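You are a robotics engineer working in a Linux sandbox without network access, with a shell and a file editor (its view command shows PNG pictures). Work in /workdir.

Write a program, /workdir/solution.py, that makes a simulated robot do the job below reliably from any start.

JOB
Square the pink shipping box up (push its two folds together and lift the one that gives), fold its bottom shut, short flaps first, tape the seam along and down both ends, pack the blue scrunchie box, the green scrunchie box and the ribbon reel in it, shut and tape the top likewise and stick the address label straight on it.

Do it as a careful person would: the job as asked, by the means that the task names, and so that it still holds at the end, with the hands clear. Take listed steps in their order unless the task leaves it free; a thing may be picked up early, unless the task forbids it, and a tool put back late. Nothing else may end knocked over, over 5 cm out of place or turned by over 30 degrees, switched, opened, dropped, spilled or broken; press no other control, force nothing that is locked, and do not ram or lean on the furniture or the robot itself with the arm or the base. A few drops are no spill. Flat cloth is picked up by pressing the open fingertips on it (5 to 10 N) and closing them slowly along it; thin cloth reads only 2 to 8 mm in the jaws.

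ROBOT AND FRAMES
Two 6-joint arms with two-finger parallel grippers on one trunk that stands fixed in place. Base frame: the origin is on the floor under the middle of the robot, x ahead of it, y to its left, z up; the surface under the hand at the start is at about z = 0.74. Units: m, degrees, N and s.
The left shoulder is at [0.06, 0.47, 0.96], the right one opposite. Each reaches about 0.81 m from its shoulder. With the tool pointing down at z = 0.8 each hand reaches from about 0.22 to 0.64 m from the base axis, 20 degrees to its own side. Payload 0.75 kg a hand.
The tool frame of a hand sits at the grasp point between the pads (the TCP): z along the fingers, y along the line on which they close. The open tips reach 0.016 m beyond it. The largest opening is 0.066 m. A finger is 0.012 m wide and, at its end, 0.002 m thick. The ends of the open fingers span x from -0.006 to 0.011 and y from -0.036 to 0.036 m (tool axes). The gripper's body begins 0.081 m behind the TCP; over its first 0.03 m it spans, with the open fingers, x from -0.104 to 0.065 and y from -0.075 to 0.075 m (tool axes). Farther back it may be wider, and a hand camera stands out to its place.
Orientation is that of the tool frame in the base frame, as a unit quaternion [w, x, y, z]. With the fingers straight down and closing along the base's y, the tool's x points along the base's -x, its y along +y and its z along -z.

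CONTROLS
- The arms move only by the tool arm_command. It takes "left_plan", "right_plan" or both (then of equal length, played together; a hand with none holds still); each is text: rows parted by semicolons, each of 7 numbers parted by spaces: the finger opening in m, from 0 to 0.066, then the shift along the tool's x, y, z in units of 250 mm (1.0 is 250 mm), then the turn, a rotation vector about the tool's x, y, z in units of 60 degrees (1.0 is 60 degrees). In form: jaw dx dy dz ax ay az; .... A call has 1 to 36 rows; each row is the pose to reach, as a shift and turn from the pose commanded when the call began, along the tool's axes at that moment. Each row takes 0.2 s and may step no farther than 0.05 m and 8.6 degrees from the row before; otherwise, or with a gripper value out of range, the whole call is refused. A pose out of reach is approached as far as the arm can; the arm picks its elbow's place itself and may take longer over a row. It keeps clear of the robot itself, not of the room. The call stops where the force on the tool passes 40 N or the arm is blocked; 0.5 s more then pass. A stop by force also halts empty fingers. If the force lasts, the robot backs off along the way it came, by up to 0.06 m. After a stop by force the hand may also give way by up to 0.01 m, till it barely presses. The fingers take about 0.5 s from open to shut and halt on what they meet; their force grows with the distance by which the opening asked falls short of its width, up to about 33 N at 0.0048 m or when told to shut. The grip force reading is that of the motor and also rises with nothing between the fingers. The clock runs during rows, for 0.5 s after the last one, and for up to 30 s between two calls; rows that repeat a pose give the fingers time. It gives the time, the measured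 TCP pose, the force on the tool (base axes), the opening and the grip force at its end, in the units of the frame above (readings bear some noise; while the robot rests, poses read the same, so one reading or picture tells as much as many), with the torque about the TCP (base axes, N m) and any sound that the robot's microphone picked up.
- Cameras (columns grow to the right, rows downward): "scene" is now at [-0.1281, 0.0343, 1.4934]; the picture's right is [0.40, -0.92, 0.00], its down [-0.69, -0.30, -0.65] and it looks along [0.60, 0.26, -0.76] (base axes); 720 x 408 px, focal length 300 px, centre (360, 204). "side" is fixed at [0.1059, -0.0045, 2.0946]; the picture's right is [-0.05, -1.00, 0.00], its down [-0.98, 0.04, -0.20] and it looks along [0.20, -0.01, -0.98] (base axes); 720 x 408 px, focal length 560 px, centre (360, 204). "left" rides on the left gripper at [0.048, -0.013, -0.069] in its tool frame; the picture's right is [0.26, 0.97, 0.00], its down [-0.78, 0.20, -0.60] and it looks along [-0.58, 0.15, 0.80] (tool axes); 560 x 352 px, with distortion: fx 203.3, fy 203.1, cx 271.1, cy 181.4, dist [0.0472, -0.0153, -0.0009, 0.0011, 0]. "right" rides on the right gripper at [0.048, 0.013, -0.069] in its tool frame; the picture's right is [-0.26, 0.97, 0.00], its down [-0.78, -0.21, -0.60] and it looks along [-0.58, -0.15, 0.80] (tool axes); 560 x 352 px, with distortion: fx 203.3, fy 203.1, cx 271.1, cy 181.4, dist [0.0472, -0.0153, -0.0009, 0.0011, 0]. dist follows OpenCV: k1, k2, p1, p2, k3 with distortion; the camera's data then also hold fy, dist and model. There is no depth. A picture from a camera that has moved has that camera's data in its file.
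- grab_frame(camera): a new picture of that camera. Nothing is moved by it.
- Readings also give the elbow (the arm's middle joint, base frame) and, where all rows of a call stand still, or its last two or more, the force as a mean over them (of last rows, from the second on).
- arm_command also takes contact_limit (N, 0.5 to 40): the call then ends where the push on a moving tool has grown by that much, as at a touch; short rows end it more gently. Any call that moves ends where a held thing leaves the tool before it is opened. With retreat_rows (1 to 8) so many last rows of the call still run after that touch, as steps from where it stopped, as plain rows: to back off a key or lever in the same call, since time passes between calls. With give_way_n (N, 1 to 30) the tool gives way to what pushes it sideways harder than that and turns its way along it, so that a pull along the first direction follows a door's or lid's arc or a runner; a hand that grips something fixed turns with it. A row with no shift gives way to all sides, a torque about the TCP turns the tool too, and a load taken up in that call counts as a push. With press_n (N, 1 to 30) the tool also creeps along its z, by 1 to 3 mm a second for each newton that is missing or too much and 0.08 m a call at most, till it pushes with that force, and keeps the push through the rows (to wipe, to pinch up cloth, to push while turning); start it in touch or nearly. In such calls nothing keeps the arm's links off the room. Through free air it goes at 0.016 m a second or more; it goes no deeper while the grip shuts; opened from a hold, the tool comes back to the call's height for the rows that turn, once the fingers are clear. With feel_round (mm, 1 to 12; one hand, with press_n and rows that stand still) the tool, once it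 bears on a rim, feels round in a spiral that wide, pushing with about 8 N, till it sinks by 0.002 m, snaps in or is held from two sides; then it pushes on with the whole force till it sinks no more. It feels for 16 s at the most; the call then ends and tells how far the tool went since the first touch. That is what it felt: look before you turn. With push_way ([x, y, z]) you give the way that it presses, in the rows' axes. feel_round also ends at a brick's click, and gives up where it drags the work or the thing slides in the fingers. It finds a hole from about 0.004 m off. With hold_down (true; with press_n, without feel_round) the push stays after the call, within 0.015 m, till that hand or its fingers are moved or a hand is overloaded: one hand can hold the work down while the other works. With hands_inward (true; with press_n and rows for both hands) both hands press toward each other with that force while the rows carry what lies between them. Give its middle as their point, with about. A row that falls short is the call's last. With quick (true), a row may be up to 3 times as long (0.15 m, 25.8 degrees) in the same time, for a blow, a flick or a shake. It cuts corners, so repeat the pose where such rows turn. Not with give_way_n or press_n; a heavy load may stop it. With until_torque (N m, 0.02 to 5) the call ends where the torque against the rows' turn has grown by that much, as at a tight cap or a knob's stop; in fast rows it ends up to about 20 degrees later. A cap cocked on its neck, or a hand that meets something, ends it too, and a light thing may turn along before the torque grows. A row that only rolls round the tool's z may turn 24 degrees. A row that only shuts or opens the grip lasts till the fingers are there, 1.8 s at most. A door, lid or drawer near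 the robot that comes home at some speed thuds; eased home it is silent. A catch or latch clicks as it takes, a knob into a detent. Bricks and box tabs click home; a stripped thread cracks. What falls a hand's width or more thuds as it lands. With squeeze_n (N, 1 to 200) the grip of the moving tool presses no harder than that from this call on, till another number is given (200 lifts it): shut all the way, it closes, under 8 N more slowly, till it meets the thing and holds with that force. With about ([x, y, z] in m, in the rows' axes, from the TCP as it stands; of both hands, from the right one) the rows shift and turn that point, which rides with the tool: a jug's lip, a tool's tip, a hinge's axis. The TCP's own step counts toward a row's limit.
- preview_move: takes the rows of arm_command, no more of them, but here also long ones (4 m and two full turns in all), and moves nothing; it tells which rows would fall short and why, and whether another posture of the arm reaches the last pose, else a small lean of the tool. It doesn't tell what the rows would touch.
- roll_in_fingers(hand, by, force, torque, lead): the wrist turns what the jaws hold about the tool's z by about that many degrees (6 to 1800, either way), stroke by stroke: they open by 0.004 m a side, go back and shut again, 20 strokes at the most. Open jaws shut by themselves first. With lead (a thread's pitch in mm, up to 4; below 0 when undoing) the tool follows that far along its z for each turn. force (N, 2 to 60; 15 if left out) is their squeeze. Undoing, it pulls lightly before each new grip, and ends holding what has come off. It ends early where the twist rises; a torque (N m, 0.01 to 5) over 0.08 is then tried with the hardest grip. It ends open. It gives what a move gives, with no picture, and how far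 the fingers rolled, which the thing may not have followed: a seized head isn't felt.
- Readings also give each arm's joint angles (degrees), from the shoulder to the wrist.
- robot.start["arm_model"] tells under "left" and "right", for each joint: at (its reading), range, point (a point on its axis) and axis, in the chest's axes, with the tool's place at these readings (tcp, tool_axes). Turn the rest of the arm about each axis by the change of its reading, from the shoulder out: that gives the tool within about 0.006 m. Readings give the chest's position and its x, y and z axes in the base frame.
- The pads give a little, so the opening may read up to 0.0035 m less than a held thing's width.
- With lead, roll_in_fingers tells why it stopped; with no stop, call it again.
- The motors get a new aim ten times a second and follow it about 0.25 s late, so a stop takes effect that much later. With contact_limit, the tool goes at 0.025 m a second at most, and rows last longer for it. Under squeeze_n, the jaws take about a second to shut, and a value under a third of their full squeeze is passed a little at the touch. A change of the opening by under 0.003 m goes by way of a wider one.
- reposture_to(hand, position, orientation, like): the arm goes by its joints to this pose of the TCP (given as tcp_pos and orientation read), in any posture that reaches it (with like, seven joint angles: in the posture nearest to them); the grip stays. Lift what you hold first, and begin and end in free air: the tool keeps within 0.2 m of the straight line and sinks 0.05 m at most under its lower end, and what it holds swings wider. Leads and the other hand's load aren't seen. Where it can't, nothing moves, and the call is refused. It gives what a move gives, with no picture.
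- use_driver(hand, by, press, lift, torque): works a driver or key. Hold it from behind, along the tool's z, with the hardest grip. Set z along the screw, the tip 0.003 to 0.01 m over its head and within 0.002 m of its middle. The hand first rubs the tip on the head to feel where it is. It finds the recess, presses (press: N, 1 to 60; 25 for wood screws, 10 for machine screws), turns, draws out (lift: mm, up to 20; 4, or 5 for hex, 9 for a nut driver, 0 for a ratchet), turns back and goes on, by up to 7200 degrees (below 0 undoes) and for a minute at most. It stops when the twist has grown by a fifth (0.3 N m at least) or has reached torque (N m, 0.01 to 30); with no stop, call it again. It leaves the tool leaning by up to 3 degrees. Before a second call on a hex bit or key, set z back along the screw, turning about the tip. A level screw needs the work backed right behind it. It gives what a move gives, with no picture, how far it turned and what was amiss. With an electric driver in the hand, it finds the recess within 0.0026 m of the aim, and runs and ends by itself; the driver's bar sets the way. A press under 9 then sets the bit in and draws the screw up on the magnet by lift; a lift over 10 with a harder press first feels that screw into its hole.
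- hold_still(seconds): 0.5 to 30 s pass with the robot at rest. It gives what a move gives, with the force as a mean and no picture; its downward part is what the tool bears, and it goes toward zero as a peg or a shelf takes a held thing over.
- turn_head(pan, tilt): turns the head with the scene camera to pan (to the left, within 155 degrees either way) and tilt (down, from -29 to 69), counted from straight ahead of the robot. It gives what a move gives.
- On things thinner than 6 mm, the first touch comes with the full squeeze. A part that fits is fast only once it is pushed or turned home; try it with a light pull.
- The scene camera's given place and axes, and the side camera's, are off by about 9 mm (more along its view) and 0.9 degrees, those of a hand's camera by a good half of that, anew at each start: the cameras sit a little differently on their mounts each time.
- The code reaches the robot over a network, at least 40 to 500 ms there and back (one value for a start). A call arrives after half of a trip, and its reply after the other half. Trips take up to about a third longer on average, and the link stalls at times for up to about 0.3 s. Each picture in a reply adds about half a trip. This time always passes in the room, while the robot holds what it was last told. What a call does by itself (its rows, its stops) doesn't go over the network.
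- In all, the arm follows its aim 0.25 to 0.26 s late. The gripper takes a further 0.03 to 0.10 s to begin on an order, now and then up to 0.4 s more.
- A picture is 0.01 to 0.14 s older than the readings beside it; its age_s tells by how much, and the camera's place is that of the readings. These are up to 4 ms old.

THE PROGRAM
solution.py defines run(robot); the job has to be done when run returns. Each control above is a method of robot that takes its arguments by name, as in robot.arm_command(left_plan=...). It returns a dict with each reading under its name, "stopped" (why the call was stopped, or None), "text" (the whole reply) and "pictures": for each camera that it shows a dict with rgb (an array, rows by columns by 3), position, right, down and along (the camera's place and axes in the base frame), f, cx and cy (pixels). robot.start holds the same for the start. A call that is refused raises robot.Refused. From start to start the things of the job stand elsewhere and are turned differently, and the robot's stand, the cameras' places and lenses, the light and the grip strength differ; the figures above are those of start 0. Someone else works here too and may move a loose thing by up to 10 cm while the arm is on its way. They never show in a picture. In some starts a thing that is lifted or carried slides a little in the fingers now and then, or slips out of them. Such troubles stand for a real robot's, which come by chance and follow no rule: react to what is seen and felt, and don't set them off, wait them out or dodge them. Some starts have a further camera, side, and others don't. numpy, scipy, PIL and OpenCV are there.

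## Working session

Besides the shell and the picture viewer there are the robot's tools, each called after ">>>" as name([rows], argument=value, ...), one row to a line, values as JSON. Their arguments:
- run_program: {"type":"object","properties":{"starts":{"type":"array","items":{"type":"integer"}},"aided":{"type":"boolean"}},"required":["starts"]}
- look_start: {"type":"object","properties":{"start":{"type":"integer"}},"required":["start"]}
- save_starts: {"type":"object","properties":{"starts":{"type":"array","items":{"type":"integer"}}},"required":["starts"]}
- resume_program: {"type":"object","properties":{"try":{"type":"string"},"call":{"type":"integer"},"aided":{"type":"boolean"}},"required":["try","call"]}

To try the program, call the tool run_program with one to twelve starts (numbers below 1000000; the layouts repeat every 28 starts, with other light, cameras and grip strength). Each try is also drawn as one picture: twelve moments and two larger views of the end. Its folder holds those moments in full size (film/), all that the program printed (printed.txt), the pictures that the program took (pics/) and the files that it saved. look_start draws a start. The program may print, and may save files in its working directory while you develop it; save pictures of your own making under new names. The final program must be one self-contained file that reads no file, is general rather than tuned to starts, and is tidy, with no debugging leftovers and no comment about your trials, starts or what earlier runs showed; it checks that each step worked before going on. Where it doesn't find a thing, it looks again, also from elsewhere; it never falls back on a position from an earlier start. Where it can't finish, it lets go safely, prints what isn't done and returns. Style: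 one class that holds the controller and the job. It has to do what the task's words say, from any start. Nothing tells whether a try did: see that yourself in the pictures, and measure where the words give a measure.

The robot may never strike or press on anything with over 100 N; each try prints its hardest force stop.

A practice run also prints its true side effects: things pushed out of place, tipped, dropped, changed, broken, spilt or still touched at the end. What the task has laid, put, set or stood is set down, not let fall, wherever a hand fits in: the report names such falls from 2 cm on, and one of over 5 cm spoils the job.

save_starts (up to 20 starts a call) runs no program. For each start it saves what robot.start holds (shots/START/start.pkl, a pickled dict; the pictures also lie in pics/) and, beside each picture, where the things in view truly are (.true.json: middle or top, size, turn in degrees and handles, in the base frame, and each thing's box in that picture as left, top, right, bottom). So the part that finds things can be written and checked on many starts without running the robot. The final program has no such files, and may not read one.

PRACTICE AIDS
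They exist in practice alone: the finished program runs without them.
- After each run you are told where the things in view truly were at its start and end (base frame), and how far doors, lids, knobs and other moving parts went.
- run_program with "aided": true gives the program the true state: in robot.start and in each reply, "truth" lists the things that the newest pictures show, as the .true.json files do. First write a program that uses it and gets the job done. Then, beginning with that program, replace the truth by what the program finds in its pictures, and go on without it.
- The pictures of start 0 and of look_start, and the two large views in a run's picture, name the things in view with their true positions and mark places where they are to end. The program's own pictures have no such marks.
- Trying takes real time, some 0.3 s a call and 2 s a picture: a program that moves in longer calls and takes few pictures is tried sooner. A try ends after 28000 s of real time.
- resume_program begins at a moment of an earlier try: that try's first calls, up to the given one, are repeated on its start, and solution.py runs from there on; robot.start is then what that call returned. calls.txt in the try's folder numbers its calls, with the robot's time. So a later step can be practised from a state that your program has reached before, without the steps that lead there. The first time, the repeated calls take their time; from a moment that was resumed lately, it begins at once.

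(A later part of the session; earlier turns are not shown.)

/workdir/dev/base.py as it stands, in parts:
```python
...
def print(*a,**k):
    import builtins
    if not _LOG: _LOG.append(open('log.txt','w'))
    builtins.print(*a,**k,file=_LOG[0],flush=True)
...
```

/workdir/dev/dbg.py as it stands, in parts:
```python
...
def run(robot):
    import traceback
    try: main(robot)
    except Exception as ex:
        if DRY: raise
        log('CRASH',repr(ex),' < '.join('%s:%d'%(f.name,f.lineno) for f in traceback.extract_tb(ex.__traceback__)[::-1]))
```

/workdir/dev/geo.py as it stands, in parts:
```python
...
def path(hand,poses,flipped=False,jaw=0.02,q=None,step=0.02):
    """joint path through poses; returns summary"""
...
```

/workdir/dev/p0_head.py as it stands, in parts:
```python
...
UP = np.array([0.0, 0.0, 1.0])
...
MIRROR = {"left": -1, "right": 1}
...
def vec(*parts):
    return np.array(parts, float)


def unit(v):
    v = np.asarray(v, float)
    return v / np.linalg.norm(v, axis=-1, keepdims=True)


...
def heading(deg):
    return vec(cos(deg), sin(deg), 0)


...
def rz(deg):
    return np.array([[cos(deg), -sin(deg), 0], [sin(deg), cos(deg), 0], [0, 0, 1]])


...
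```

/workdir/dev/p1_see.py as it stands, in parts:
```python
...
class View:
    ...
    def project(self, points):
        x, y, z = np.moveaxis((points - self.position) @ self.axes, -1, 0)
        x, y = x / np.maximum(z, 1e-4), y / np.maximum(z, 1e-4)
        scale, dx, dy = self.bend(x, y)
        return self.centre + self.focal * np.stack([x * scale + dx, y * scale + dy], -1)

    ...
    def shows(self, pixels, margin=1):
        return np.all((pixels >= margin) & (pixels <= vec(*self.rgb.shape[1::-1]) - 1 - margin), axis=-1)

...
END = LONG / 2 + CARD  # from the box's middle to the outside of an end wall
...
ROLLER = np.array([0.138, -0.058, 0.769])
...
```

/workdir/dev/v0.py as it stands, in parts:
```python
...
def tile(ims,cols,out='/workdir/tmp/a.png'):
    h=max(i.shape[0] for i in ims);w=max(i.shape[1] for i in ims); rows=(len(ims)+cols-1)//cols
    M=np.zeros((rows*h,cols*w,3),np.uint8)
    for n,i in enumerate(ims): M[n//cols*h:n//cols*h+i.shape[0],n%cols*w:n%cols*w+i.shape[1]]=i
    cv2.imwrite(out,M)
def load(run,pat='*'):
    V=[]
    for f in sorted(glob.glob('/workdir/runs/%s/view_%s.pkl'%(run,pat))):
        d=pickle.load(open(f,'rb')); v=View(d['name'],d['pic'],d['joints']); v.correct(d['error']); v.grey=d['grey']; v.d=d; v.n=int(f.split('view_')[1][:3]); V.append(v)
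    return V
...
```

```bash
cd /workdir/runs; cut -c1-210 068_start0/log.txt | sed 's/short \[[^]]*\] \[[^]]*\]//' | head -150
```

```text
== s1 call 39 measuring the table t99
   ERR flat box [5 6] 0.7 | blue box [6 6] 0.6 | green box [6 6] -0.2 | reel [4 5] 0.0 | gun [8 7] 5.0 | label [4 6] 0.9
== c call 46 
   #52 pushed t128  BOX [0.368 -0.069 0.742] yaw -80.0 tilt 0 Lw=2
   #53 lifted 10.3 t132  BOX [0.368 -0.070 0.742] yaw -80.0 tilt 0 Lw=28.7
   #55 raised t139  BOX [0.368 -0.072 0.745] yaw -80.0 tilt 0 Lw=74
   #59 box [0.375 -0.068] [-79.6 25.8] ag [99] BOX [0.369 -0.073 0.742] yaw -80.0 tilt 0
== s2 call 59 opening the box t147
   #62 box [0.373 -0.066] [-79.7 26.3] ag [91 74] BOX [0.369 -0.073 0.742] yaw -80.0 tilt 0 Lw=26.2
   #64 flap w7.7 t157  BOX [0.368 -0.055 0.765] yaw -77.0 tilt 13 Bb=-10.2 Fb=0.3 Rb=-3.8 Ft=0.4 Lw=2
   #65 hanging t162  BOX [0.325 -0.065 0.900] yaw -76.0 tilt 88 Bb=-1.7 Fb=0.3 Rb=-1.5 Ft=1.3 Lt=-0.6 Lw=24.6
   #66 down t164  BOX [0.331 -0.062 0.875] yaw -76.0 tilt 87 Bb=-2.3 Fb=0.3 Rb=-1.5 Bt=4.5 Ft=1.3 Lt=-0.6 Lw=24.8
   #69 box [0.398 -0.133] [-80.3 24.5] ag [86] BOX [0.346 -0.074 0.864] yaw -81.0 tilt 90 Bb=-1.4 Fb=0.3 Rb=-1.5 Bt=1.1 Rt=-1.4
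== s3 call 69 standing it up t171
   #73 box [0.398 -0.134] [-80.7 25.8] ag [87 85 48] BOX [0.346 -0.074 0.864] yaw -81.0 tilt 90 Bb=-1.4 Fb=0.3 Rb=-1.5 Ft=1.3 Lt=-0.6 Rt=-1.4 Lw=25.5
   #75 gripped 2.2 2.4 t180  BOX [0.341 -0.073 0.864] yaw -78.0 tilt 90 Bb=-1.4 Fb=-0.4 Rb=-0.5 Bt=0.5 Lt=-0.6 Rt=-1.3 Lw=23.7
   #77 bent t190  BOX [0.332 -0.198 0.866] yaw -53.0 tilt 90 Bb=-1.4 Fb=-0.4 Lb=1 Rb=1.5 Bt=-0.7 Ft=1 Lt=-0.6 Rt=-1.3 Lw=135
   #82 box [0.345 -0.112] [-55.1 88.8] ag [72 8 62] BOX [0.280 -0.163 0.864] yaw -55.0 tilt 90 Bb=-1.3 Fb=-0.4 Lb=0.5 Rb=0.5 Bt=-0.7 Lt=-0.6 Rt=-1.3 Lw=90
== s4 call 82 squaring it t195
   #85 bent t207  BOX [0.278 -0.161 0.864] yaw -55.0 tilt 90 Bb=-1.3 Fb=-0.4 Lb=136.9 Rb=131.9 Bt=-0.4 Lt=-0.6 Rt=-1.3 Lw=88.4
   #88 short flaps t227  BOX [0.278 -0.161 0.864] yaw -55.0 tilt 90 Bb=-1.3 Fb=-0.4 Lb=83.2 Rb=82.7 Bt=-0.3 Lt=-0.6 Rt=-1.3 Lw=88.3
== g0 call 88 
   #91 box [0.348 -0.115] [-54.5 87.9] ag [89] BOX [0.278 -0.161 0.864] yaw -55.0 tilt 90 Bb=-1.3 Fb=-0.4 Lb=83.2 Rb=82.7 Bt=-0.3 Ft=0.9 Lt=-0.6 Lw=88.3
   #98 box [0.353 -0.166] [-65.4 87.9] ag [72 47] BOX [0.274 -0.198 0.865] yaw -67.0 tilt 90 Fb=-0.4 Lb=83.2 Rb=82.7 Bt=-0.3 Ft=0.9 Lt=-0.6 Lw=87.4
   #100 pressed t257  BOX [0.274 -0.199 0.864] yaw -67.0 tilt 90 Fb=-0.4 Lb=96.5 Rb=96.5 Ft=0.8 Lt=-0.6 Rt=-1.3 Lw=87.4
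   #101 long 30 w2.4 t259  BOX [0.273 -0.199 0.864] yaw -66.0 tilt 89 Bb=27.6 Fb=-0.4 Lb=96.9 Rb=97.5 Ft=1.5 Lt=-0.6 Rt=-1.3 Lw=88
   #102 long 73 w2.9 t261  BOX [0.270 -0.202 0.864] yaw -67.0 tilt 89 Bb=66.8 Fb=-0.4 Lb=98 Rb=98.2 Bt=-0.2 Ft=0.9 Lt=-0.6 Lw=88.3
   #108 long 30 w2.6 t274  BOX [0.269 -0.199 0.864] yaw -69.0 tilt 90 Bb=90.3 Fb=26.6 Lb=90 Rb=90 Bt=2.1 Lt=-0.5 Rt=-1.2 Lw=90.1
   #109 long 73 w3.1 t277  BOX [0.269 -0.199 0.864] yaw -69.0 tilt 90 Bb=90.3 Fb=64.3 Lb=92.1 Rb=90 Bt=1.7 Lt=-0.5 Rt=-1.2 Lw=89.9
   #114 held t292  BOX [0.268 -0.198 0.864] yaw -69.0 tilt 90 Bb=90.3 Fb=90.3 Lb=90 Rb=90 Bt=0.7 Ft=1.5 Lt=-0.5 Lw=89.2
== s5 call 114 shutting its bottom t292
   ERR gun [12 8] 2.5
   gun slip 1.3 [-2 1 -0 -1 1] ag [71 72] model-true [-2 6 -4] fit-true [-1 6 -0] tilt 91
   #124 box [0.347 -0.166] [-68.6 89.6] ag [96] BOX [0.268 -0.198 0.864] yaw -69.0 tilt 90 Bb=90.3 Fb=90.3 Lb=90 Rb=90 Bt=0.7 Ft=1.4 Lt=-0.5 Lw=89.2
== t0 call 124 
   #125 roll aim [134 -50] at [132 -3 -56] w21.8 F [1 -1 1] L [0 2 1] 20 box [1 -9] -69 
   #126 roll aim [118 -50] at [112 -1 -53] w21.8 F [6 -6 -5] L [0 2 1] 19 box [1 -9] -69 
   #127 >> heard: rip
   #127 roll aim [118 -2] at [109 -1 -3] w22.0 F [5 2 -11] L [0 2 1] 19 box [1 -9] -69 rip
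   #128 >> heard: rip, rip, rip
   #128 roll aim [24 9] at [29 -3 7] w23.5 F [8 -5 -2] L [0 2 1] 20 box [1 -9] -69 rip rip rip
   #132 box [0.347 -0.167] [-68.6 88.9] ag [82] BOX [0.268 -0.198 0.864] yaw -69.0 tilt 90 Bb=90.3 Fb=90.3 Lb=90 Rb=90 Bt=0.7 Lt=-0.5 Lw=89.2
   #133 >> heard: rip, rip, rip
   #134 >> heard: rip
   #134 roll aim [-138 2] at [-141 -4 -2] w22.0 F [20 -9 -9] L [1 3 4] 20 box [1 -9] -69 rip rip rip rip
   #135 >> heard: rip
   #135 roll aim [-117 -4] at [-121 -0 -10] w22.0 F [-23 6 -5] L [1 3 4] 18 box [10 -7] -67 rip
   #136 >> heard: rip, rip
   #136 roll aim [-117 -53] at [-120 -3 -59] w22.0 F [16 -8 -4] L [1 3 4] 20 box [11 -8] -67 rip rip
   #137 roll aim [-143 40] at [-143 -0 38] w21.8 F [-15 8 1] L [1 3 4] 19 box [11 -8] -67 
   #138 >> heard: snap
   #138 roll aim [100 60] at [99 -0 59] w21.8 F [-4 8 2] L [1 3 4] 19 box [11 -8] -67 snap
   #148 box [0.352 -0.176] [-66.5 88.9] ag [88] BOX [0.274 -0.210 0.864] yaw -67.0 tilt 90 Bb=90.3 Fb=90.2 Lb=90 Rb=90 Ft=1.2 Rt=-1.1 Lw=89.2
   tape seam 9999999999999999999 left end 99999 right end 99999
== s6 call 149 taping its bottom t385
   #150 box [0.353 -0.176] [-66.2 89.0] ag [89] BOX [0.274 -0.210 0.864] yaw -67.0 tilt 90 Bb=90.3 Fb=90.2 Lb=90 Rb=90 Ft=1.2 Rt=-1.1 Lw=89.2
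   #152 box [0.353 -0.176] [-66.2 89.1] ag [82] BOX [0.274 -0.210 0.864] yaw -67.0 tilt 90 Bb=90.3 Fb=90.2 Lb=90 Rb=90 Lt=-0.5 Rt=-1.1 Lw=89.2
   #154 carried 222 t398  BOX [0.275 -0.211 0.882] yaw -66.0 tilt 90 Bb=90.3 Fb=90.2 Lb=90 Rb=90 Bt=1.3 Lt=-0.5 Rt=-1.1 Lw=89.2
   #156 carried 225 t409  BOX [0.407 -0.077 0.812] yaw -90.0 tilt 90 Bb=90.2 Fb=90.1 Lb=89.9 Rb=89.9 Ft=1.1 Lt=-0.5 Rt=-1.1 Lw=89.2
   #157 carried 225 t411  BOX [0.407 -0.076 0.790] yaw -90.0 tilt 90 Bb=90.2 Fb=90.1 Lb=89.9 Rb=89.9 Ft=1.1 Lt=-0.5 Rt=-1.1 Lw=89.2
   #161 box [0.335 -0.075] [-87.9 90.7] ag [69] BOX [0.407 -0.077 0.790] yaw -89.0 tilt 90 Rb=89.9 Bt=1.2 Ft=1.1 Lt=-0.5 Rt=-1.1
== s7 call 161 turning it over t427
   #171 box [0.337 -0.075] [-88.8 90.0] ag [63] BOX [0.407 -0.077 0.790] yaw -89.0 tilt 90 Bb=90.2 Fb=90.1 Rb=89.9 Bt=1.2 Ft=1.1 Lt=-0.5 Rt=-1.1 Lw=89.2
   #173 down t452  BOX [0.406 -0.077 0.793] yaw -89.0 tilt 91 Bb=90.2 Fb=90.1 Lb=89.9 Rb=89.8 Bt=-2.1 Ft=1.1 Rt=-1.1 Lw=89.2
   #177 area 13.8 t459  BOX [0.402 -0.071 0.790] yaw -87.0 tilt 90 Bb=90.1 Fb=90.1 Lb=89.8 Bt=-1.5 Ft=0.7 Lt=-0.5 Rt=-1.1 Lw=89.2
   items scr [44 12 764] -2/0
== s8 call 177 packing the blue box t459
   #187 box [0.332 -0.072] [-87.0 89.9] ag [65] BOX [0.402 -0.071 0.790] yaw -87.0 tilt 90 Bb=90.1 Fb=90.1 Lb=89.8 Bt=-1.5 Ft=0.7 Lt=-0.5 Rt=-1.1 Lw=89.2
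   #189 down t485  BOX [0.405 -0.071 0.790] yaw -88.0 tilt 90 Bb=90.1 Fb=90.1 Lb=89.8 Rb=89.8 Bt=-3.7 Ft=-0.3 Lt=-0.5 Lw=89.2
   #193 area 23.9 t492  BOX [0.398 -0.075 0.790] yaw -90.0 tilt 90 Bb=90.1 Fb=90.1 Lb=89.8 Bt=-1.4 Ft=-0.3 Lt=-0.5 Rt=-1.1 Lw=89.2
   items scr [45 13 764] -3/0 scr [-27 19 764] 2/7
== s9 call 193 packing the green box t492
   #203 box [0.328 -0.072] [-88.7 89.7] ag [67] BOX [0.398 -0.075 0.790] yaw -90.0 tilt 90 Fb=90.1 Lb=89.8 Rb=89.8 Bt=-1.4 Ft=-0.3 Lt=-0.5 Rt=-1.1 Lw=89.2
   #205 down t516  BOX [0.395 -0.077 0.790] yaw -91.0 tilt 90 Bb=90.1 Fb=90.1 Lb=89.8 Rb=89.8 Bt=-1.5 Ft=-0.3 Lt=-0.5 Lw=89.2
   #209 area 20.0 t523  BOX [0.394 -0.077 0.790] yaw -91.0 tilt 90 Bb=90.1 Fb=90.1 Lb=89.8 Bt=-1.5 Ft=-0.3 Lt=-0.5 Rt=-1.1 Lw=89.2
   items scr [45 13 764] -2/0 scr [-27 19 764] 2/7 rib [2 29 794] 5/0
== s10 call 209 packing the reel t523
   #212 bent t530  BOX [0.395 -0.077 0.790] yaw -91.0 tilt 90 Fb=90.1 Lb=89.8 Rb=89.8 Bt=-1.5 Ft=-0.3 Lt=123.3 Rt=126.2 Lw=89.2
   #215 short flaps t558  BOX [0.395 -0.077 0.790] yaw -91.0 tilt 90 Fb=90 Lb=89.7 Rb=89.7 Bt=-1.5 Ft=-0.3 Lt=75.2 Rt=76.2 Lw=89.2
== g1 call 215 
   #218 box [0.322 -0.073] [-90.3 89.8] ag [94] BOX [0.395 -0.077 0.790] yaw -91.0 tilt 90 Bb=90 Fb=90 Lb=89.7 Rb=89.7 Bt=-1.5 Ft=-0.3 Lt=75.2 Rt=76.2 Lw=89.2
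   #225 box [0.351 -0.169] [-66.9 88.6] ag [83 44] BOX [0.416 -0.144 0.790] yaw -67.0 tilt 90 Bb=89.9 Fb=90 Lb=89.7 Rb=89.7 Bt=-1.4 Ft=0.8 Lt=75.1 Rt=76.1 Lw=89.2
   #227 pressed t587  BOX [0.417 -0.144 0.790] yaw -66.0 tilt 90 Bb=89.9 Fb=89.9 Lb=89.7 Rb=89.7 Bt=-1.4 Ft=0.8 Lt=94.6 Rt=90.8 Lw=89.2
   #228 long 30 w2.6 t589  BOX [0.415 -0.142 0.791] yaw -65.0 tilt 90 Bb=89.9 Fb=89.9 Lb=89.7 Rb=89.7 Bt=-1.4 Ft=26.4 Lt=95.3 Rt=91.8 Lw=89.2
   #229 long 73 w2.9 t592  BOX [0.415 -0.143 0.791] yaw -65.0 tilt 90 Bb=89.9 Fb=89.9 Lb=89.7 Rb=89.7 Bt=-1.4 Ft=67.1 Lt=96.3 Rt=93.1 Lw=89.2
#231 t596 l [0.348 -0.082 0.862] e [0.0 -0.0 -0.0] [0.0 0.0 0.0] F [0 2 2] w12.1 q [69 47 98 31 -54 -88]
   #231 >> left hand out of reach, approached as far as the arm can: row 1 (row 1: the arm can't take that pose from this posture; short by 0.0 m and 3.0 degrees)
   #235 long 30 w2.6 t604  BOX [0.417 -0.146 0.790] yaw -66.0 tilt 90 Bb=89.9 Fb=89.9 Rb=89.7 Bt=26.7 Ft=90.3 Lt=90 Rt=90 Lw=89.2
   #236 long 73 w2.6 t607  BOX [0.417 -0.147 0.790] yaw -66.0 tilt 90 Fb=89.9 Lb=89.7 Rb=89.7 Bt=69.3 Ft=90.3 Lt=90 Rt=90 Lw=89.1
   #241 held t622  BOX [0.417 -0.147 0.790] yaw -67.0 tilt 90 Bb=90 Fb=90 Lb=89.7 Bt=89.1 Ft=89.2 Lt=89.7 Rt=89.6 Lw=89.1
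== s11 call 241 shutting its top t622
   ERR gun [12 8] 2.6
   gun slip 1.4 [-3 0 0 -2 2] ag [65 58] model-true [-2 7 -8] fit-true [-0 7 -3] tilt 91
   #251 box [0.353 -0.172] [-66.6 88.2] ag [100] BOX [0.417 -0.147 0.790] yaw -67.0 tilt 90 Bb=90 Fb=90 Lb=89.7 Bt=90.3 Ft=90.3 Lt=90 Rt=90 Lw=89.1
== t1 call 251 
   #252 roll aim [134 -50] at [130 -2 -52] w21.8 F [-1 1 1] L [6 -0 1] 16 box [2 -8] -67 
   #253 >> heard: rip, snap, rip
   #253 roll aim [118 -50] at [113 0 -50] w22.0 F [5 -8 -3] L [6 -0 1] 16 box [2 -8] -67 rip snap rip
   #254 >> heard: snap, rip, snap, rip
   #254 roll aim [118 -2] at [109 0 -2] w22.0 F [5 1 -10] L [6 -0 1] 16 box [2 -8] -67 snap rip snap rip
   #255 >> heard: rip, rip, rip
   #255 roll aim [24 9] at [25 -1 8] w22.7 F [7 -5 -0] L [6 -0 1] 17 box [2 -8] -67 rip rip rip
   #259 box [0.354 -0.174] [-66.3 89.4] ag [84] BOX [0.417 -0.147 0.790] yaw -67.0 tilt 90 Bb=90 Fb=90 Lb=89.7 Bt=90.3 Ft=90.3 Lt=90 Rt=90 Lw=89.1
   #260 >> heard: rip, rip, rip, rip
   #260 roll aim [-138 2] at [-140 0 0] w22.0 F [15 -7 -6] L [4 -1 4] 19 box [-1 -8] -67 rip rip rip rip
   #261 >> heard: rip
   #261 roll aim [-117 -4] at [-123 4 1] w22.0 F [-23 7 -1] L [4 -1 4] 19 box [-1 -8] -67 rip
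   #262 >> heard: rip
   #262 roll aim [-117 -53] at [-100 8 -28] w25.1 F [16 -7 7] L [4 -1 4] 20 box [-1 -8] -67 rip
   #263 >> heard: rip
   #263 roll aim [-143 40] at [-143 0 39] w22.0 F [-13 7 -3] L [4 -1 4] 19 box [-1 -8] -67 rip
   #264 >> heard: snap
   #264 roll aim [100 60] at [101 0 57] w22.0 F [-4 9 -2] L [4 -1 4] 19 box [-1 -8] -67 snap
   #275 box [0.353 -0.173] [-66.4 90.2] ag [87] BOX [0.417 -0.147 0.790] yaw -67.0 tilt 90 Bb=90 Bt=90.1 Ft=90.3 Lt=90 Rt=90
   tape seam 9999999999999999999 left end 00000 right end 98777
FAILED #276 t714 no tape is seen on the left end tape:1577
   #279 box [0.353 -0.173] [-66.3 90.3] ag [87] BOX [0.417 -0.147 0.790] yaw -67.0 tilt 90 Bb=90 Bt=90.1 Ft=90.3 Lt=90 Rt=90
   ERR gun [12 9] 2.5
   gun slip 0.7 [-3 1 0 -1 2] ag [78 56] model-true [-1 8 -7] fit-true [-0 7 -2] tilt 91
   #291 box [0.353 -0.172] [-66.6 88.7] ag [89] BOX [0.417 -0.147 0.790] yaw -67.0 tilt 90 Bb=90 Fb=90 Lb=89.7 Bt=90.2 Ft=90.3 Lt=89.9 Rt=89.9 Lw=89.1
== t1 call 291 
   #292 roll aim [134 -50] at [131 -4 -54] w21.8 F [-1 0 -1] L [3 -1 1] 16 box [2 -8] -67 
   #293 >> heard: rip
   #293 roll aim [118 -50] at [112 -1 -51] w22.0 F [6 -9 -3] L [3 -1 1] 16 box [2 -8] -67 rip
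   #294 >> heard: snap, rip
   #294 roll aim [118 -2] at [106 1 -2] w22.2 F [5 2 -10] L [4 -1 1] 15 box [2 -8] -67 snap rip
   #295 >> heard: rip, rip
   #295 roll aim [24 9] at [28 -2 7] w23.1 F [6 -7 1] L [4 -1 1] 16 box [2 -8] -67 rip rip
   #297 >> heard: rip
   #299 box [0.354 -0.174] [-66.2 89.6] ag [88] BOX [0.417 -0.147 0.790] yaw -67.0 tilt 90 Bb=90 Fb=90 Lb=89.7 Bt=90.3 Ft=90.3 Lt=90 Rt=90 Lw=89.1
   #300 >> heard: rip, rip, rip, rip
   #300 roll aim [-138 2] at [-142 -2 -4] w22.0 F [15 -7 -4] L [2 3 4] 18 box [-1 -8] -67 rip rip rip rip
   #301 >> heard: rip
   #301 roll aim [-117 -4] at [-116 2 -0] w22.0 F [-19 6 -2] L [2 4 4] 18 box [8 -6] -65 rip
   #302 roll aim [-117 -53] at [-115 6 -22] w23.8 F [1 -5 13] L [2 4 3] 18 box [18 -5] -64 
   #303 roll aim [-143 40] at [-146 2 39] w21.8 F [-13 7 -3] L [2 4 4] 18 box [18 -5] -64 
   #304 >> heard: snap
   #304 roll aim [100 60] at [99 1 58] w21.8 F [-4 10 -2] L [2 4 4] 18 box [18 -5] -64 snap
   #314 box [0.362 -0.189] [-63.3 90.3] ag [89] BOX [0.425 -0.159 0.790] yaw -64.0 tilt 90 Bb=90 Bt=90.1 Ft=90.3 Lt=90 Rt=90 Lw=89.1
   tape seam 9999999999999999999 left end 80000 right end 88887
FAILED #315 t811 no tape is seen on the left end tape:1577
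CRASH Failed('no tape is seen on the left end') tape:1577 < logged:1848 < persist:1721 < persist:1853 < do:1857 < main:1891 < run:1887
```

View /workdir/runs/068_start22/film.png

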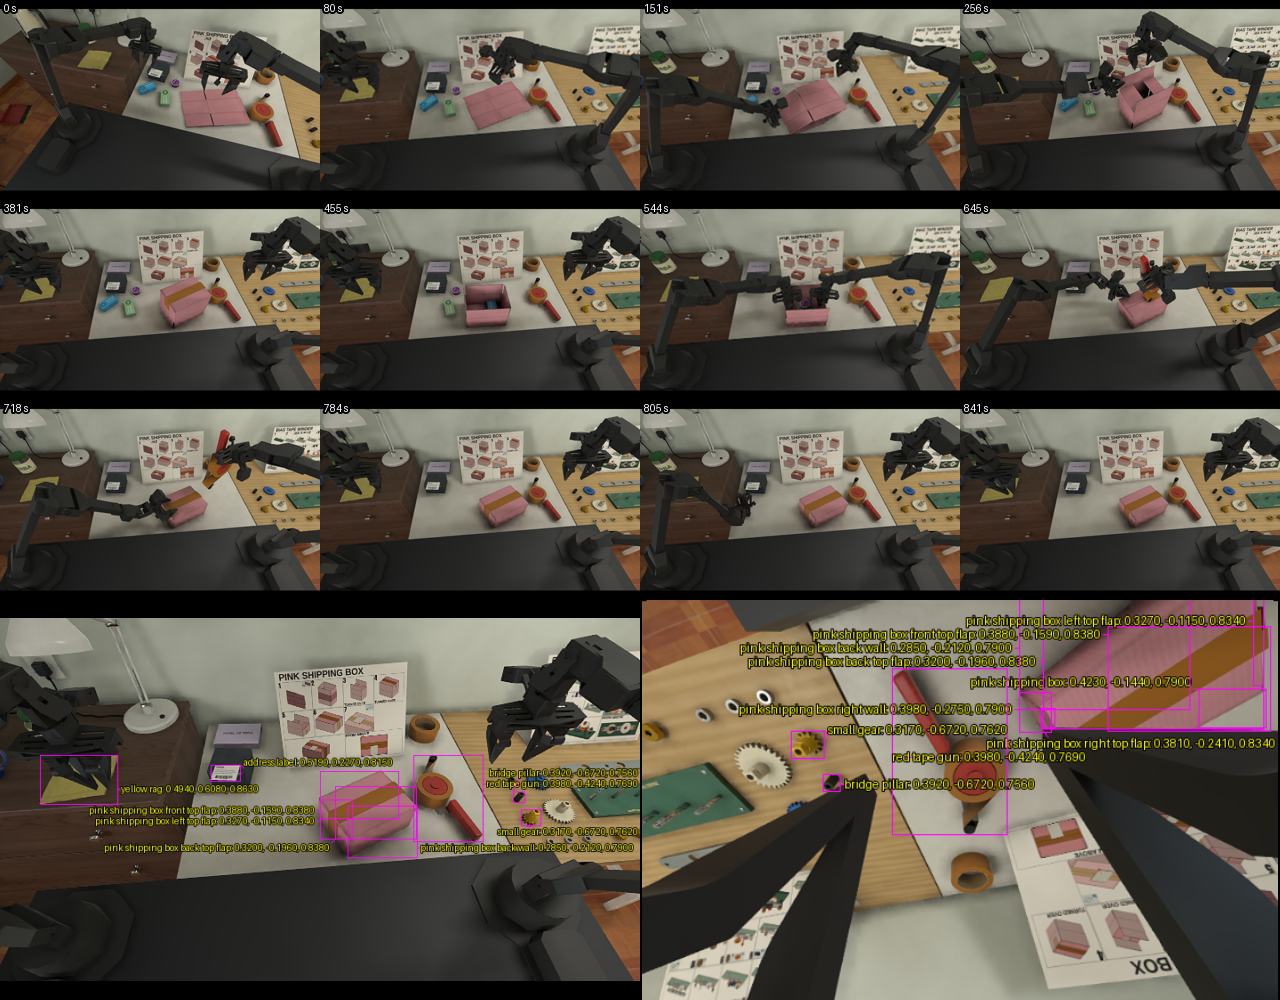

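```bash
cd /workdir/runs; for s in 3 22; do echo "--- $s"; grep -a "roll aim\|gun slip\|tape seam\|FAILED\|ERR gun" 068_start$s/log.txt | cut -c1-170; done; grep -a -A30 "== s12" 068_start22/log.txt | cut -c1-200
```

```text
--- 3
FAILED #54 t141 the flat box's fold does not give open_flat:1240
   ERR gun [5 -1] 1.3
   gun slip 0.7 [-2 -4 3 3 1] ag [89 79] model-true [1 -3 -7] fit-true [-1 5 -3] tilt 91
   #138 roll aim [134 -50] at [130 -3 -54] w21.8 F [-0 1 2] L [-0 -0 2] 19 box [2 -2] -69 
   #139 roll aim [118 -50] at [112 1 -50] w21.8 F [7 -6 -6] L [-0 -0 2] 18 box [2 -2] -69 
   #140 roll aim [118 -2] at [107 2 0] w21.8 F [5 2 -11] L [-0 -0 2] 19 box [2 -2] -69 rip rip
   #141 roll aim [24 9] at [26 -1 8] w22.0 F [8 -5 -4] L [-0 0 2] 19 box [2 -2] -69 rip rip
   #147 roll aim [-138 2] at [-141 -2 0] w21.8 F [19 -8 -10] L [1 -0 5] 20 box [0 -3] -69 rip rip rip rip
   #148 roll aim [-117 -4] at [-116 3 1] w22.0 F [-5 -1 -3] L [1 -0 5] 19 box [-1 -3] -68 rip
   #149 roll aim [-117 -53] at [-116 5 -24] w23.5 F [7 -6 9] L [2 -0 5] 19 box [12 -3] -66 
   #150 roll aim [-143 40] at [-145 -1 39] w22.0 F [-15 7 2] L [1 0 5] 20 box [12 -3] -66 
   #151 roll aim [100 60] at [97 3 59] w21.8 F [-4 10 2] L [1 0 5] 20 box [12 -3] -66 snap
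   tape seam 9999999999999999999 left end 00000 right end 99999
FAILED #162 t434 no tape is seen on the left end tape:1577
   ERR gun [1 -2] 0.8
   gun slip 1.3 [-1 -4 3 4 1] ag [90 81] model-true [1 -5 -4] fit-true [-2 4 -2] tilt 91
   #178 roll aim [134 -50] at [131 1 -50] w21.8 F [-0 -1 1] L [1 -2 2] 18 box [1 -3] -66 
   #179 roll aim [118 -50] at [111 -0 -50] w21.8 F [4 -7 -5] L [1 -2 2] 19 box [1 -3] -66 
   #180 roll aim [118 -2] at [107 -1 -7] w22.0 F [3 2 -11] L [1 -2 2] 19 box [1 -3] -66 rip rip
   #181 roll aim [24 9] at [28 -0 8] w22.0 F [7 -5 -3] L [1 -2 2] 18 box [1 -3] -66 rip rip rip
   #187 roll aim [-138 2] at [-139 -0 3] w21.8 F [18 -7 -9] L [2 -5 5] 18 box [-0 -3] -66 rip rip snap
   #188 roll aim [-117 -4] at [-115 4 2] w22.0 F [-23 7 2] L [2 -5 5] 18 box [-0 -3] -66 rip
   #189 roll aim [-117 -53] at [-96 7 -25] w24.1 F [17 -7 5] L [2 -5 5] 20 box [-0 -3] -66 rip
   #190 roll aim [-143 40] at [-142 -2 36] w22.1 F [-11 6 -1] L [2 -5 5] 20 box [-0 -3] -66 
   #191 roll aim [100 60] at [99 -0 57] w22.0 F [-3 9 2] L [2 -5 5] 20 box [-0 -3] -66 snap
   tape seam 9999999999999999999 left end 00000 right end 99999
FAILED #202 t539 no tape is seen on the left end tape:1577
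--- 22
   ERR gun [10 4] 1.0
   gun slip -1.5 [-0 0 -0 -0 0] ag [75 70] model-true [1 3 -9] fit-true [1 1 -8] tilt 88
   #138 roll aim [134 -50] at [132 -4 -57] w21.8 F [1 1 1] L [-0 0 0] 18 box [-1 -5] -67 
   #139 roll aim [118 -50] at [113 -2 -52] w22.1 F [4 -8 -6] L [-0 0 0] 17 box [-1 -5] -67 rip
   #140 roll aim [118 -2] at [105 1 -0] w22.1 F [3 2 -10] L [-0 0 0] 17 box [-1 -5] -67 rip
   #141 roll aim [24 9] at [26 -5 4] w21.8 F [7 -4 -3] L [-0 0 0] 18 box [-1 -5] -67 rip rip rip
   #147 roll aim [-138 2] at [-141 -5 -4] w21.8 F [18 -8 -8] L [0 0 4] 17 box [-2 -5] -67 rip rip rip rip
   #148 roll aim [-117 -4] at [-114 0 -2] w22.1 F [-8 1 -5] L [0 0 4] 17 box [-2 -5] -67 
   #149 roll aim [-117 -53] at [-112 -3 -58] w21.8 F [4 -3 -3] L [0 0 4] 17 box [4 -5] -66 rip
   #150 roll aim [-143 40] at [-147 -1 38] w21.8 F [-14 6 0] L [0 0 4] 20 box [4 -5] -66 snap
   #151 roll aim [100 60] at [97 2 59] w21.8 F [-4 9 1] L [0 1 4] 19 box [4 -5] -66 
   tape seam 9999999999999999999 left end 99999 right end 99999
   ERR gun [5 3] 0.9
   gun slip 0.2 [0 -1 0 1 -0] ag [77 53] model-true [1 2 -3] fit-true [0 3 -4] tilt 90
   #265 roll aim [134 -50] at [131 -1 -49] w21.8 F [-1 1 1] L [3 2 -0] 18 box [0 -3] -67 
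   #266 roll aim [118 -50] at [112 1 -50] w22.1 F [7 -9 -3] L [4 2 -0] 18 box [0 -3] -67 rip
   #267 roll aim [118 -2] at [104 5 2] w22.1 F [4 1 -8] L [4 2 -0] 17 box [0 -3] -67 rip
   #268 roll aim [24 9] at [24 1 7] w21.8 F [7 -6 -2] L [4 2 -0] 18 box [0 -3] -67 rip rip rip
   #273 roll aim [-138 2] at [-143 1 1] w21.8 F [15 -6 -5] L [2 -1 4] 19 box [-3 -4] -67 rip rip rip rip
   #274 roll aim [-117 -4] at [-107 8 2] w21.8 F [-8 5 -5] L [2 -1 3] 21 box [-3 -4] -67 rip
   #275 roll aim [-117 -53] at [-101 10 -28] w24.8 F [15 -5 8] L [2 -1 3] 20 box [-3 -4] -67 rip
   #276 roll aim [-143 40] at [-147 -1 39] w22.1 F [-12 6 -2] L [3 -1 3] 19 box [-3 -4] -67 rip
   #277 roll aim [100 60] at [98 -0 59] w21.8 F [-4 9 -1] L [3 -1 3] 20 box [-3 -4] -67 snap
   tape seam 9999999999999999999 left end 00000 right end 99998
FAILED #288 t693 no tape is seen on the left end tape:1577
   ERR gun [5 6] 1.8
   gun slip -0.6 [-0 -0 0 -0 0] ag [79 45] model-true [1 3 -5] fit-true [1 3 -5] tilt 90
   #304 roll aim [134 -50] at [131 -4 -54] w21.8 F [-0 0 -1] L [2 -2 -0] 16 box [0 -3] -67 
   #305 roll aim [118 -50] at [111 -0 -52] w22.1 F [5 -6 -2] L [2 -2 -0] 16 box [0 -3] -67 rip
   #306 roll aim [118 -2] at [103 3 2] w22.1 F [5 1 -10] L [3 -2 -0] 17 box [0 -3] -67 rip
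   #307 roll aim [24 9] at [26 -2 6] w22.1 F [6 -5 0] L [2 -2 -0] 17 box [0 -3] -67 rip rip rip
   #312 roll aim [-138 2] at [-142 -3 -3] w21.8 F [15 -6 -5] L [4 2 3] 17 box [-3 -4] -67 rip rip rip rip
   #313 roll aim [-117 -4] at [-115 -0 1] w22.1 F [-14 3 -3] L [4 3 3] 16 box [-3 -4] -67 
   #314 roll aim [-117 -53] at [-112 0 -59] w22.4 F [12 -7 -1] L [4 3 3] 17 box [2 -3] -66 rip snap rip
   #315 roll aim [-143 40] at [-145 1 40] w22.1 F [-13 7 -3] L [4 3 4] 17 box [2 -3] -66 snap
   #316 roll aim [100 60] at [99 1 59] w22.1 F [-3 8 -1] L [4 3 4] 18 box [2 -3] -66 
   tape seam 9999999999999999999 left end 99999 right end 99999
FAILED #338 t805 the label does not come off its feeder take_label:1658 < stick_label:1673
FAILED #352 t833 the label does not come off its feeder take_label:1658 < stick_label:1673
== s12 call 327 taping its top t784
   ERR label [-3 3] -0.9
   #335 twisted 24 e [-1 1 -2] w0.7 ([0.523, 0.225, 0.818], -6.0, 0, [0.815, 0.82]) ([0.576, 0.22], -96.0) -66.0
   #336 lifted e [-4 3 -20] w0.3 ([0.521, 0.227, 0.818], -7.0, 0, [0.815, 0.821]) ([0.573, 0.22], -97.0) -66.0
FAILED #338 t805 the label does not come off its feeder take_label:1658 < stick_label:1673
   ERR label [-3 2] -0.1
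   #349 twisted 24 e [-1 1 -2] w0.7 ([0.521, 0.227, 0.817], -7.0, 0, [0.815, 0.82]) ([0.573, 0.22], -97.0) -66.0
   #350 lifted e [-3 2 -21] w0.7 ([0.518, 0.228, 0.818], -8.0, 0, [0.815, 0.821]) ([0.571, 0.221], -98.0) -66.0
FAILED #352 t833 the label does not come off its feeder take_label:1658 < stick_label:1673
CRASH Failed('the label does not come off its feeder') take_label:1658 < stick_label:1673 < logged:1848 < persist:1721 < persist:1853 < do:1857 < main:1891 < run:1887
```

```bash
cd /workdir/runs; ls 068_start0/pics | tr '\n' ' '; cd /workdir; python3 -c "
from lib_view import *
import glob
f=[x for x in sorted(glob.glob('runs/068_start0/view_*')) if 'scene' not in x]; print(f[-22:])
"
```

```text
000_left.json 000_left.png 000_right.json 000_right.png 000_scene.json 000_scene.png 000_side.json 000_side.png 006_scene.json 006_scene.png 007_scene.json 007_scene.png 010_left.json 010_left.png 012_left.json 012_left.png 015_left.json 015_left.png 018_left.json 018_left.png 020_left.json 020_left.png 023_left.json 023_left.png 025_left.json 025_left.png 032_right.json 032_right.png 034_right.json 034_right.png 037_right.json 037_right.png 039_right.json 039_right.png 042_right.json 042_right.png 044_right.json 044_right.png 047_right.json 047_right.png 050_scene.json 050_scene.png 051_scene.json 051_scene.png 052_scene.json 052_scene.png 055_left.json 055_left.png 056_right.json 056_right.png 058_left.json 058_left.png 059_right.json 059_right.png 062_left.json 062_left.png 063_right.json 063_right.png 076_scene.json 076_scene.png 078_scene.json 078_scene.png 079_right.json 079_right.png 088_scene.json 088_scene.png 090_scene.json 090_scene.png 091_left.json 091_left.png 092_right.json 092_right.png 100_scene.json 100_scene.png 101_left.json 101_left.png 102_right.json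 102_right.png 113_scene.json 113_scene.png 120_scene.json 120_scene.png 121_right.json 121_right.png 142_right.json 142_right.png 148_scene.json 148_scene.png 150_scene.json 150_scene.png 159_scene.json 159_scene.png 174_left.json 174_left.png 175_right.json 175_right.png 177_scene.json 177_scene.png 178_scene.json 178_scene.png 179_scene.json 179_scene.png 181_scene.json 181_scene.png 191_scene.json 191_scene.png 193_scene.json 193_scene.png 195_left.json 195_left.png 201_scene.json 201_scene.png 207_left.json 207_left.png 209_scene.json 209_scene.png 211_left.json 211_left.png 217_scene.json 217_scene.png 223_left.json 223_left.png 225_scene.json 225_scene.png 227_left.json 227_left.png 233_scene.json 233_scene.png 239_left.json 239_left.png 249_scene.json 249_scene.png 255_scene.json 255_scene.png 256_right.json 256_right.png 275_right.json 275_right.png 281_scene.json 281_scene.png 283_scene.json 283_scene.png 291_scene.json 291_scene.png 305_left.json 305_left.png 306_right.json 306_right.png 308_scene.json 308_scene.png 309_scene.json 309_scene.png 310_scene.json 310_scene.png 312_scene.json 312_scene.png 316_right.json 316_right.png 322_scene.json 322_scene.png 324_scene.json 324_scene.png 332_scene.json 332_scene.png 345_left.json 345_left.png 346_right.json 346_right.png 348_scene.json 348_scene.png 349_scene.json 349_scene.png 350_scene.json 350_scene.png ['runs/068_start0/view_062_right.pkl', 'runs/068_start0/view_072_left.pkl', 'runs/068_start0/view_073_right.pkl', 'runs/068_start0/view_081_left.pkl', 'runs/068_start0/view_082_right.pkl', 'runs/068_start0/view_098_right.pkl', 'runs/068_start0/view_116_right.pkl', 'runs/068_start0/view_145_left.pkl', 'runs/068_start0/view_146_right.pkl', 'runs/068_start0/view_165_left.pkl', 'runs/068_start0/view_177_left.pkl',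 'runs/068_start0/view_181_left.pkl', 'runs/068_start0/view_193_left.pkl', 'runs/068_start0/view_197_left.pkl', 'runs/068_start0/view_209_left.pkl', 'runs/068_start0/view_225_right.pkl', 'runs/068_start0/view_243_right.pkl', 'runs/068_start0/view_272_left.pkl', 'runs/068_start0/view_273_right.pkl', 'runs/068_start0/view_283_right.pkl', 'runs/068_start0/view_311_left.pkl', 'runs/068_start0/view_312_right.pkl']
```

```bash
cd /workdir/dev; cat v0.py | head -12; cat > /tmp/a.py <<'E'
import sys; sys.path.insert(0,'/workdir/dev')
from v0 import *
ims=[]
for run in('068_start0','068_start22','068_start3'):
    V=[v for v in load(run,'*right') if 'gun' in v.d['things']]
    best=[]
    for v in V:
        g=v.d['things']['gun']; nose=vec(*g[:2],0)+rz(g[2])@ROLLER
        if v.shows(v.project(nose),25) and (nose-v.position)@v.axes[:,2]>0.05: best.append((np.linalg.norm(nose-v.position)/(-unit(nose-v.position)[2]),v.n,v))
    best.sort(key=lambda b:b[:2]); print([(round(b[0],2),b[1]) for b in best])
    for _,n,v in best[:2]:
        g=v.d['things']['gun']; U,Vv=np.meshgrid(np.arange(.18,.04,-.0004),np.arange(.04,-.1,-.0004),indexing='ij')
        P=vec(*g[:2],0)+np.stack([U,Vv,0*U+.796],-1)@rz(g[2]).T; px=v.project(P).astype(np.float32)
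        im=cv2.remap(v.d['pic']['rgb'],px[...,0],px[...,1],cv2.INTER_CUBIC)[...,::-1].copy(); im=np.clip(im*1.3,0,255).astype(np.uint8)
        cv2.circle(im,(int((.04+.058)/.0004),int((.18-.138)/.0004)),30,(0,255,0),1); ims.append(im)
tile(ims,3)
E
python3 /tmp/a.py
```

```text
import sys,pickle,glob,json,time; sys.path.insert(0,'/workdir')
exec(open('/workdir/dev/p0_head.py').read()); exec(open('/workdir/dev/p1_see.py').read())
np.set_printoptions(precision=2,suppress=True,linewidth=170)
def draw(v,solids,seen=None,k=2,box=None):
    im=cv2.resize(np.clip(v.rgb[...,::-1],0,255).astype(np.uint8),None,fx=k,fy=k,interpolation=cv2.INTER_CUBIC)
    P=lambda p:(int(round((p[0]+.5)*k-.5)),int(round((p[1]+.5)*k-.5)))
    if solids:
        for p in v.outline(solids)[1]: cv2.circle(im,P(p),1,(255,255,0),-1)
    if seen is not None:
        for p in seen[1]: cv2.circle(im,P(p),1,(0,0,255),-1)
    if box: im=im[int(box[1]*k):int(box[3]*k),int(box[0]*k):int(box[2]*k)]
    return im
[(np.float64(0.65), 73), (np.float64(0.66), 82), (np.float64(0.83), 243), (np.float64(0.83), 116), (np.float64(0.84), 283), (np.float64(0.97), 34), (np.float64(2.11), 32)]
[(np.float64(0.56), 86), (np.float64(0.59), 95), (np.float64(0.84), 295), (np.float64(0.84), 129), (np.float64(0.85), 256), (np.float64(1.01), 33), (np.float64(1.03), 24), (np.float64(1.19), 37)]
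[(np.float64(0.66), 95), (np.float64(0.66), 86), (np.float64(0.83), 169), (np.float64(0.86), 129), (np.float64(1.67), 32)]
```

View /workdir/tmp/a.png

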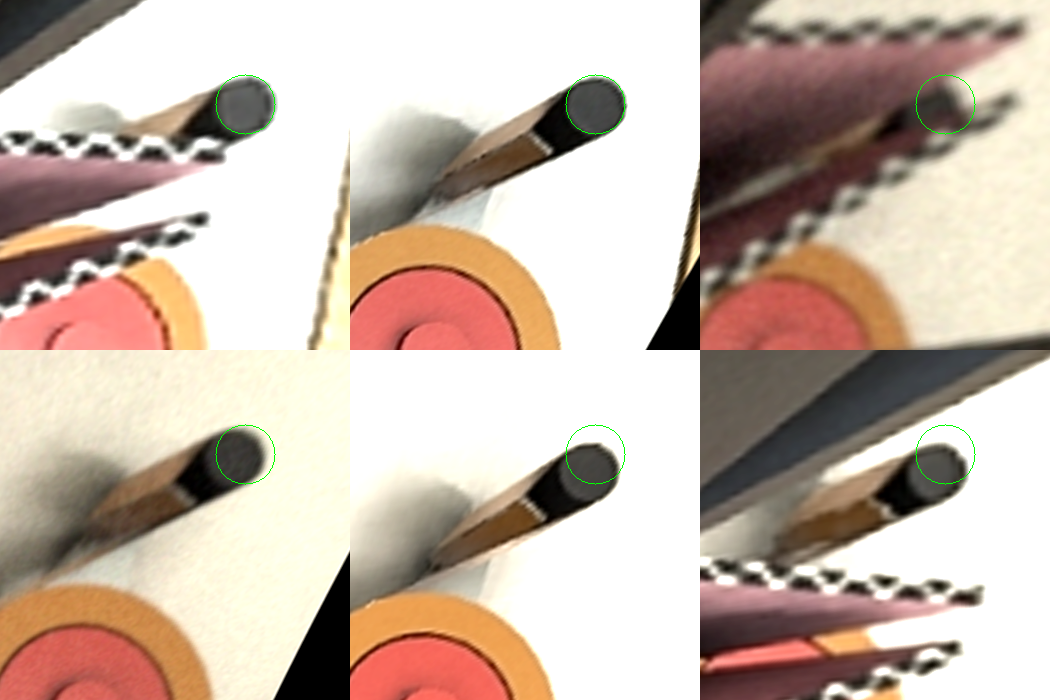

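```bash
cd /workdir/dev; cat > /tmp/a.py <<'E'
import sys; sys.path.insert(0,'/workdir/dev')
from v0 import *
ims=[]
for run,ns in(('068_start0',(145,146,272,273,311,312)),('068_start22',(158,159,285,286,324,325))):
    V=[v for v in load(run,'*t') if min(abs(v.n-n) for n in ns)<2]; print([v.n for v in V])
    for v in V:
        b=v.d['box']; rim=.912 if v.n<200 else .838; e,n=heading(b[2]),heading(b[2]+90); m=MIRROR[v.name]
        Z,N=np.meshgrid(np.arange(.015,-.1,-.0005),np.arange(-.06,.06,.0005),indexing='ij')
        P=vec(*b[:2],rim)+m*END*e+Z[...,None]*UP+m*N[...,None]*n; px=v.project(P).astype(np.float32)
        im=cv2.remap(v.d['pic']['rgb'],px[...,0],px[...,1],cv2.INTER_CUBIC)[...,::-1].copy(); im=np.clip(im*1.3,0,255).astype(np.uint8)
        cv2.putText(im,'%s %d %s'%(run[9:],v.n,v.name),(3,15),0,.5,(255,0,0),1); ims.append(im)
tile(ims,4)
E
python3 /tmp/a.py
```

```text
[145, 146, 272, 273, 311, 312]
[158, 159, 284, 285, 323, 324]
```

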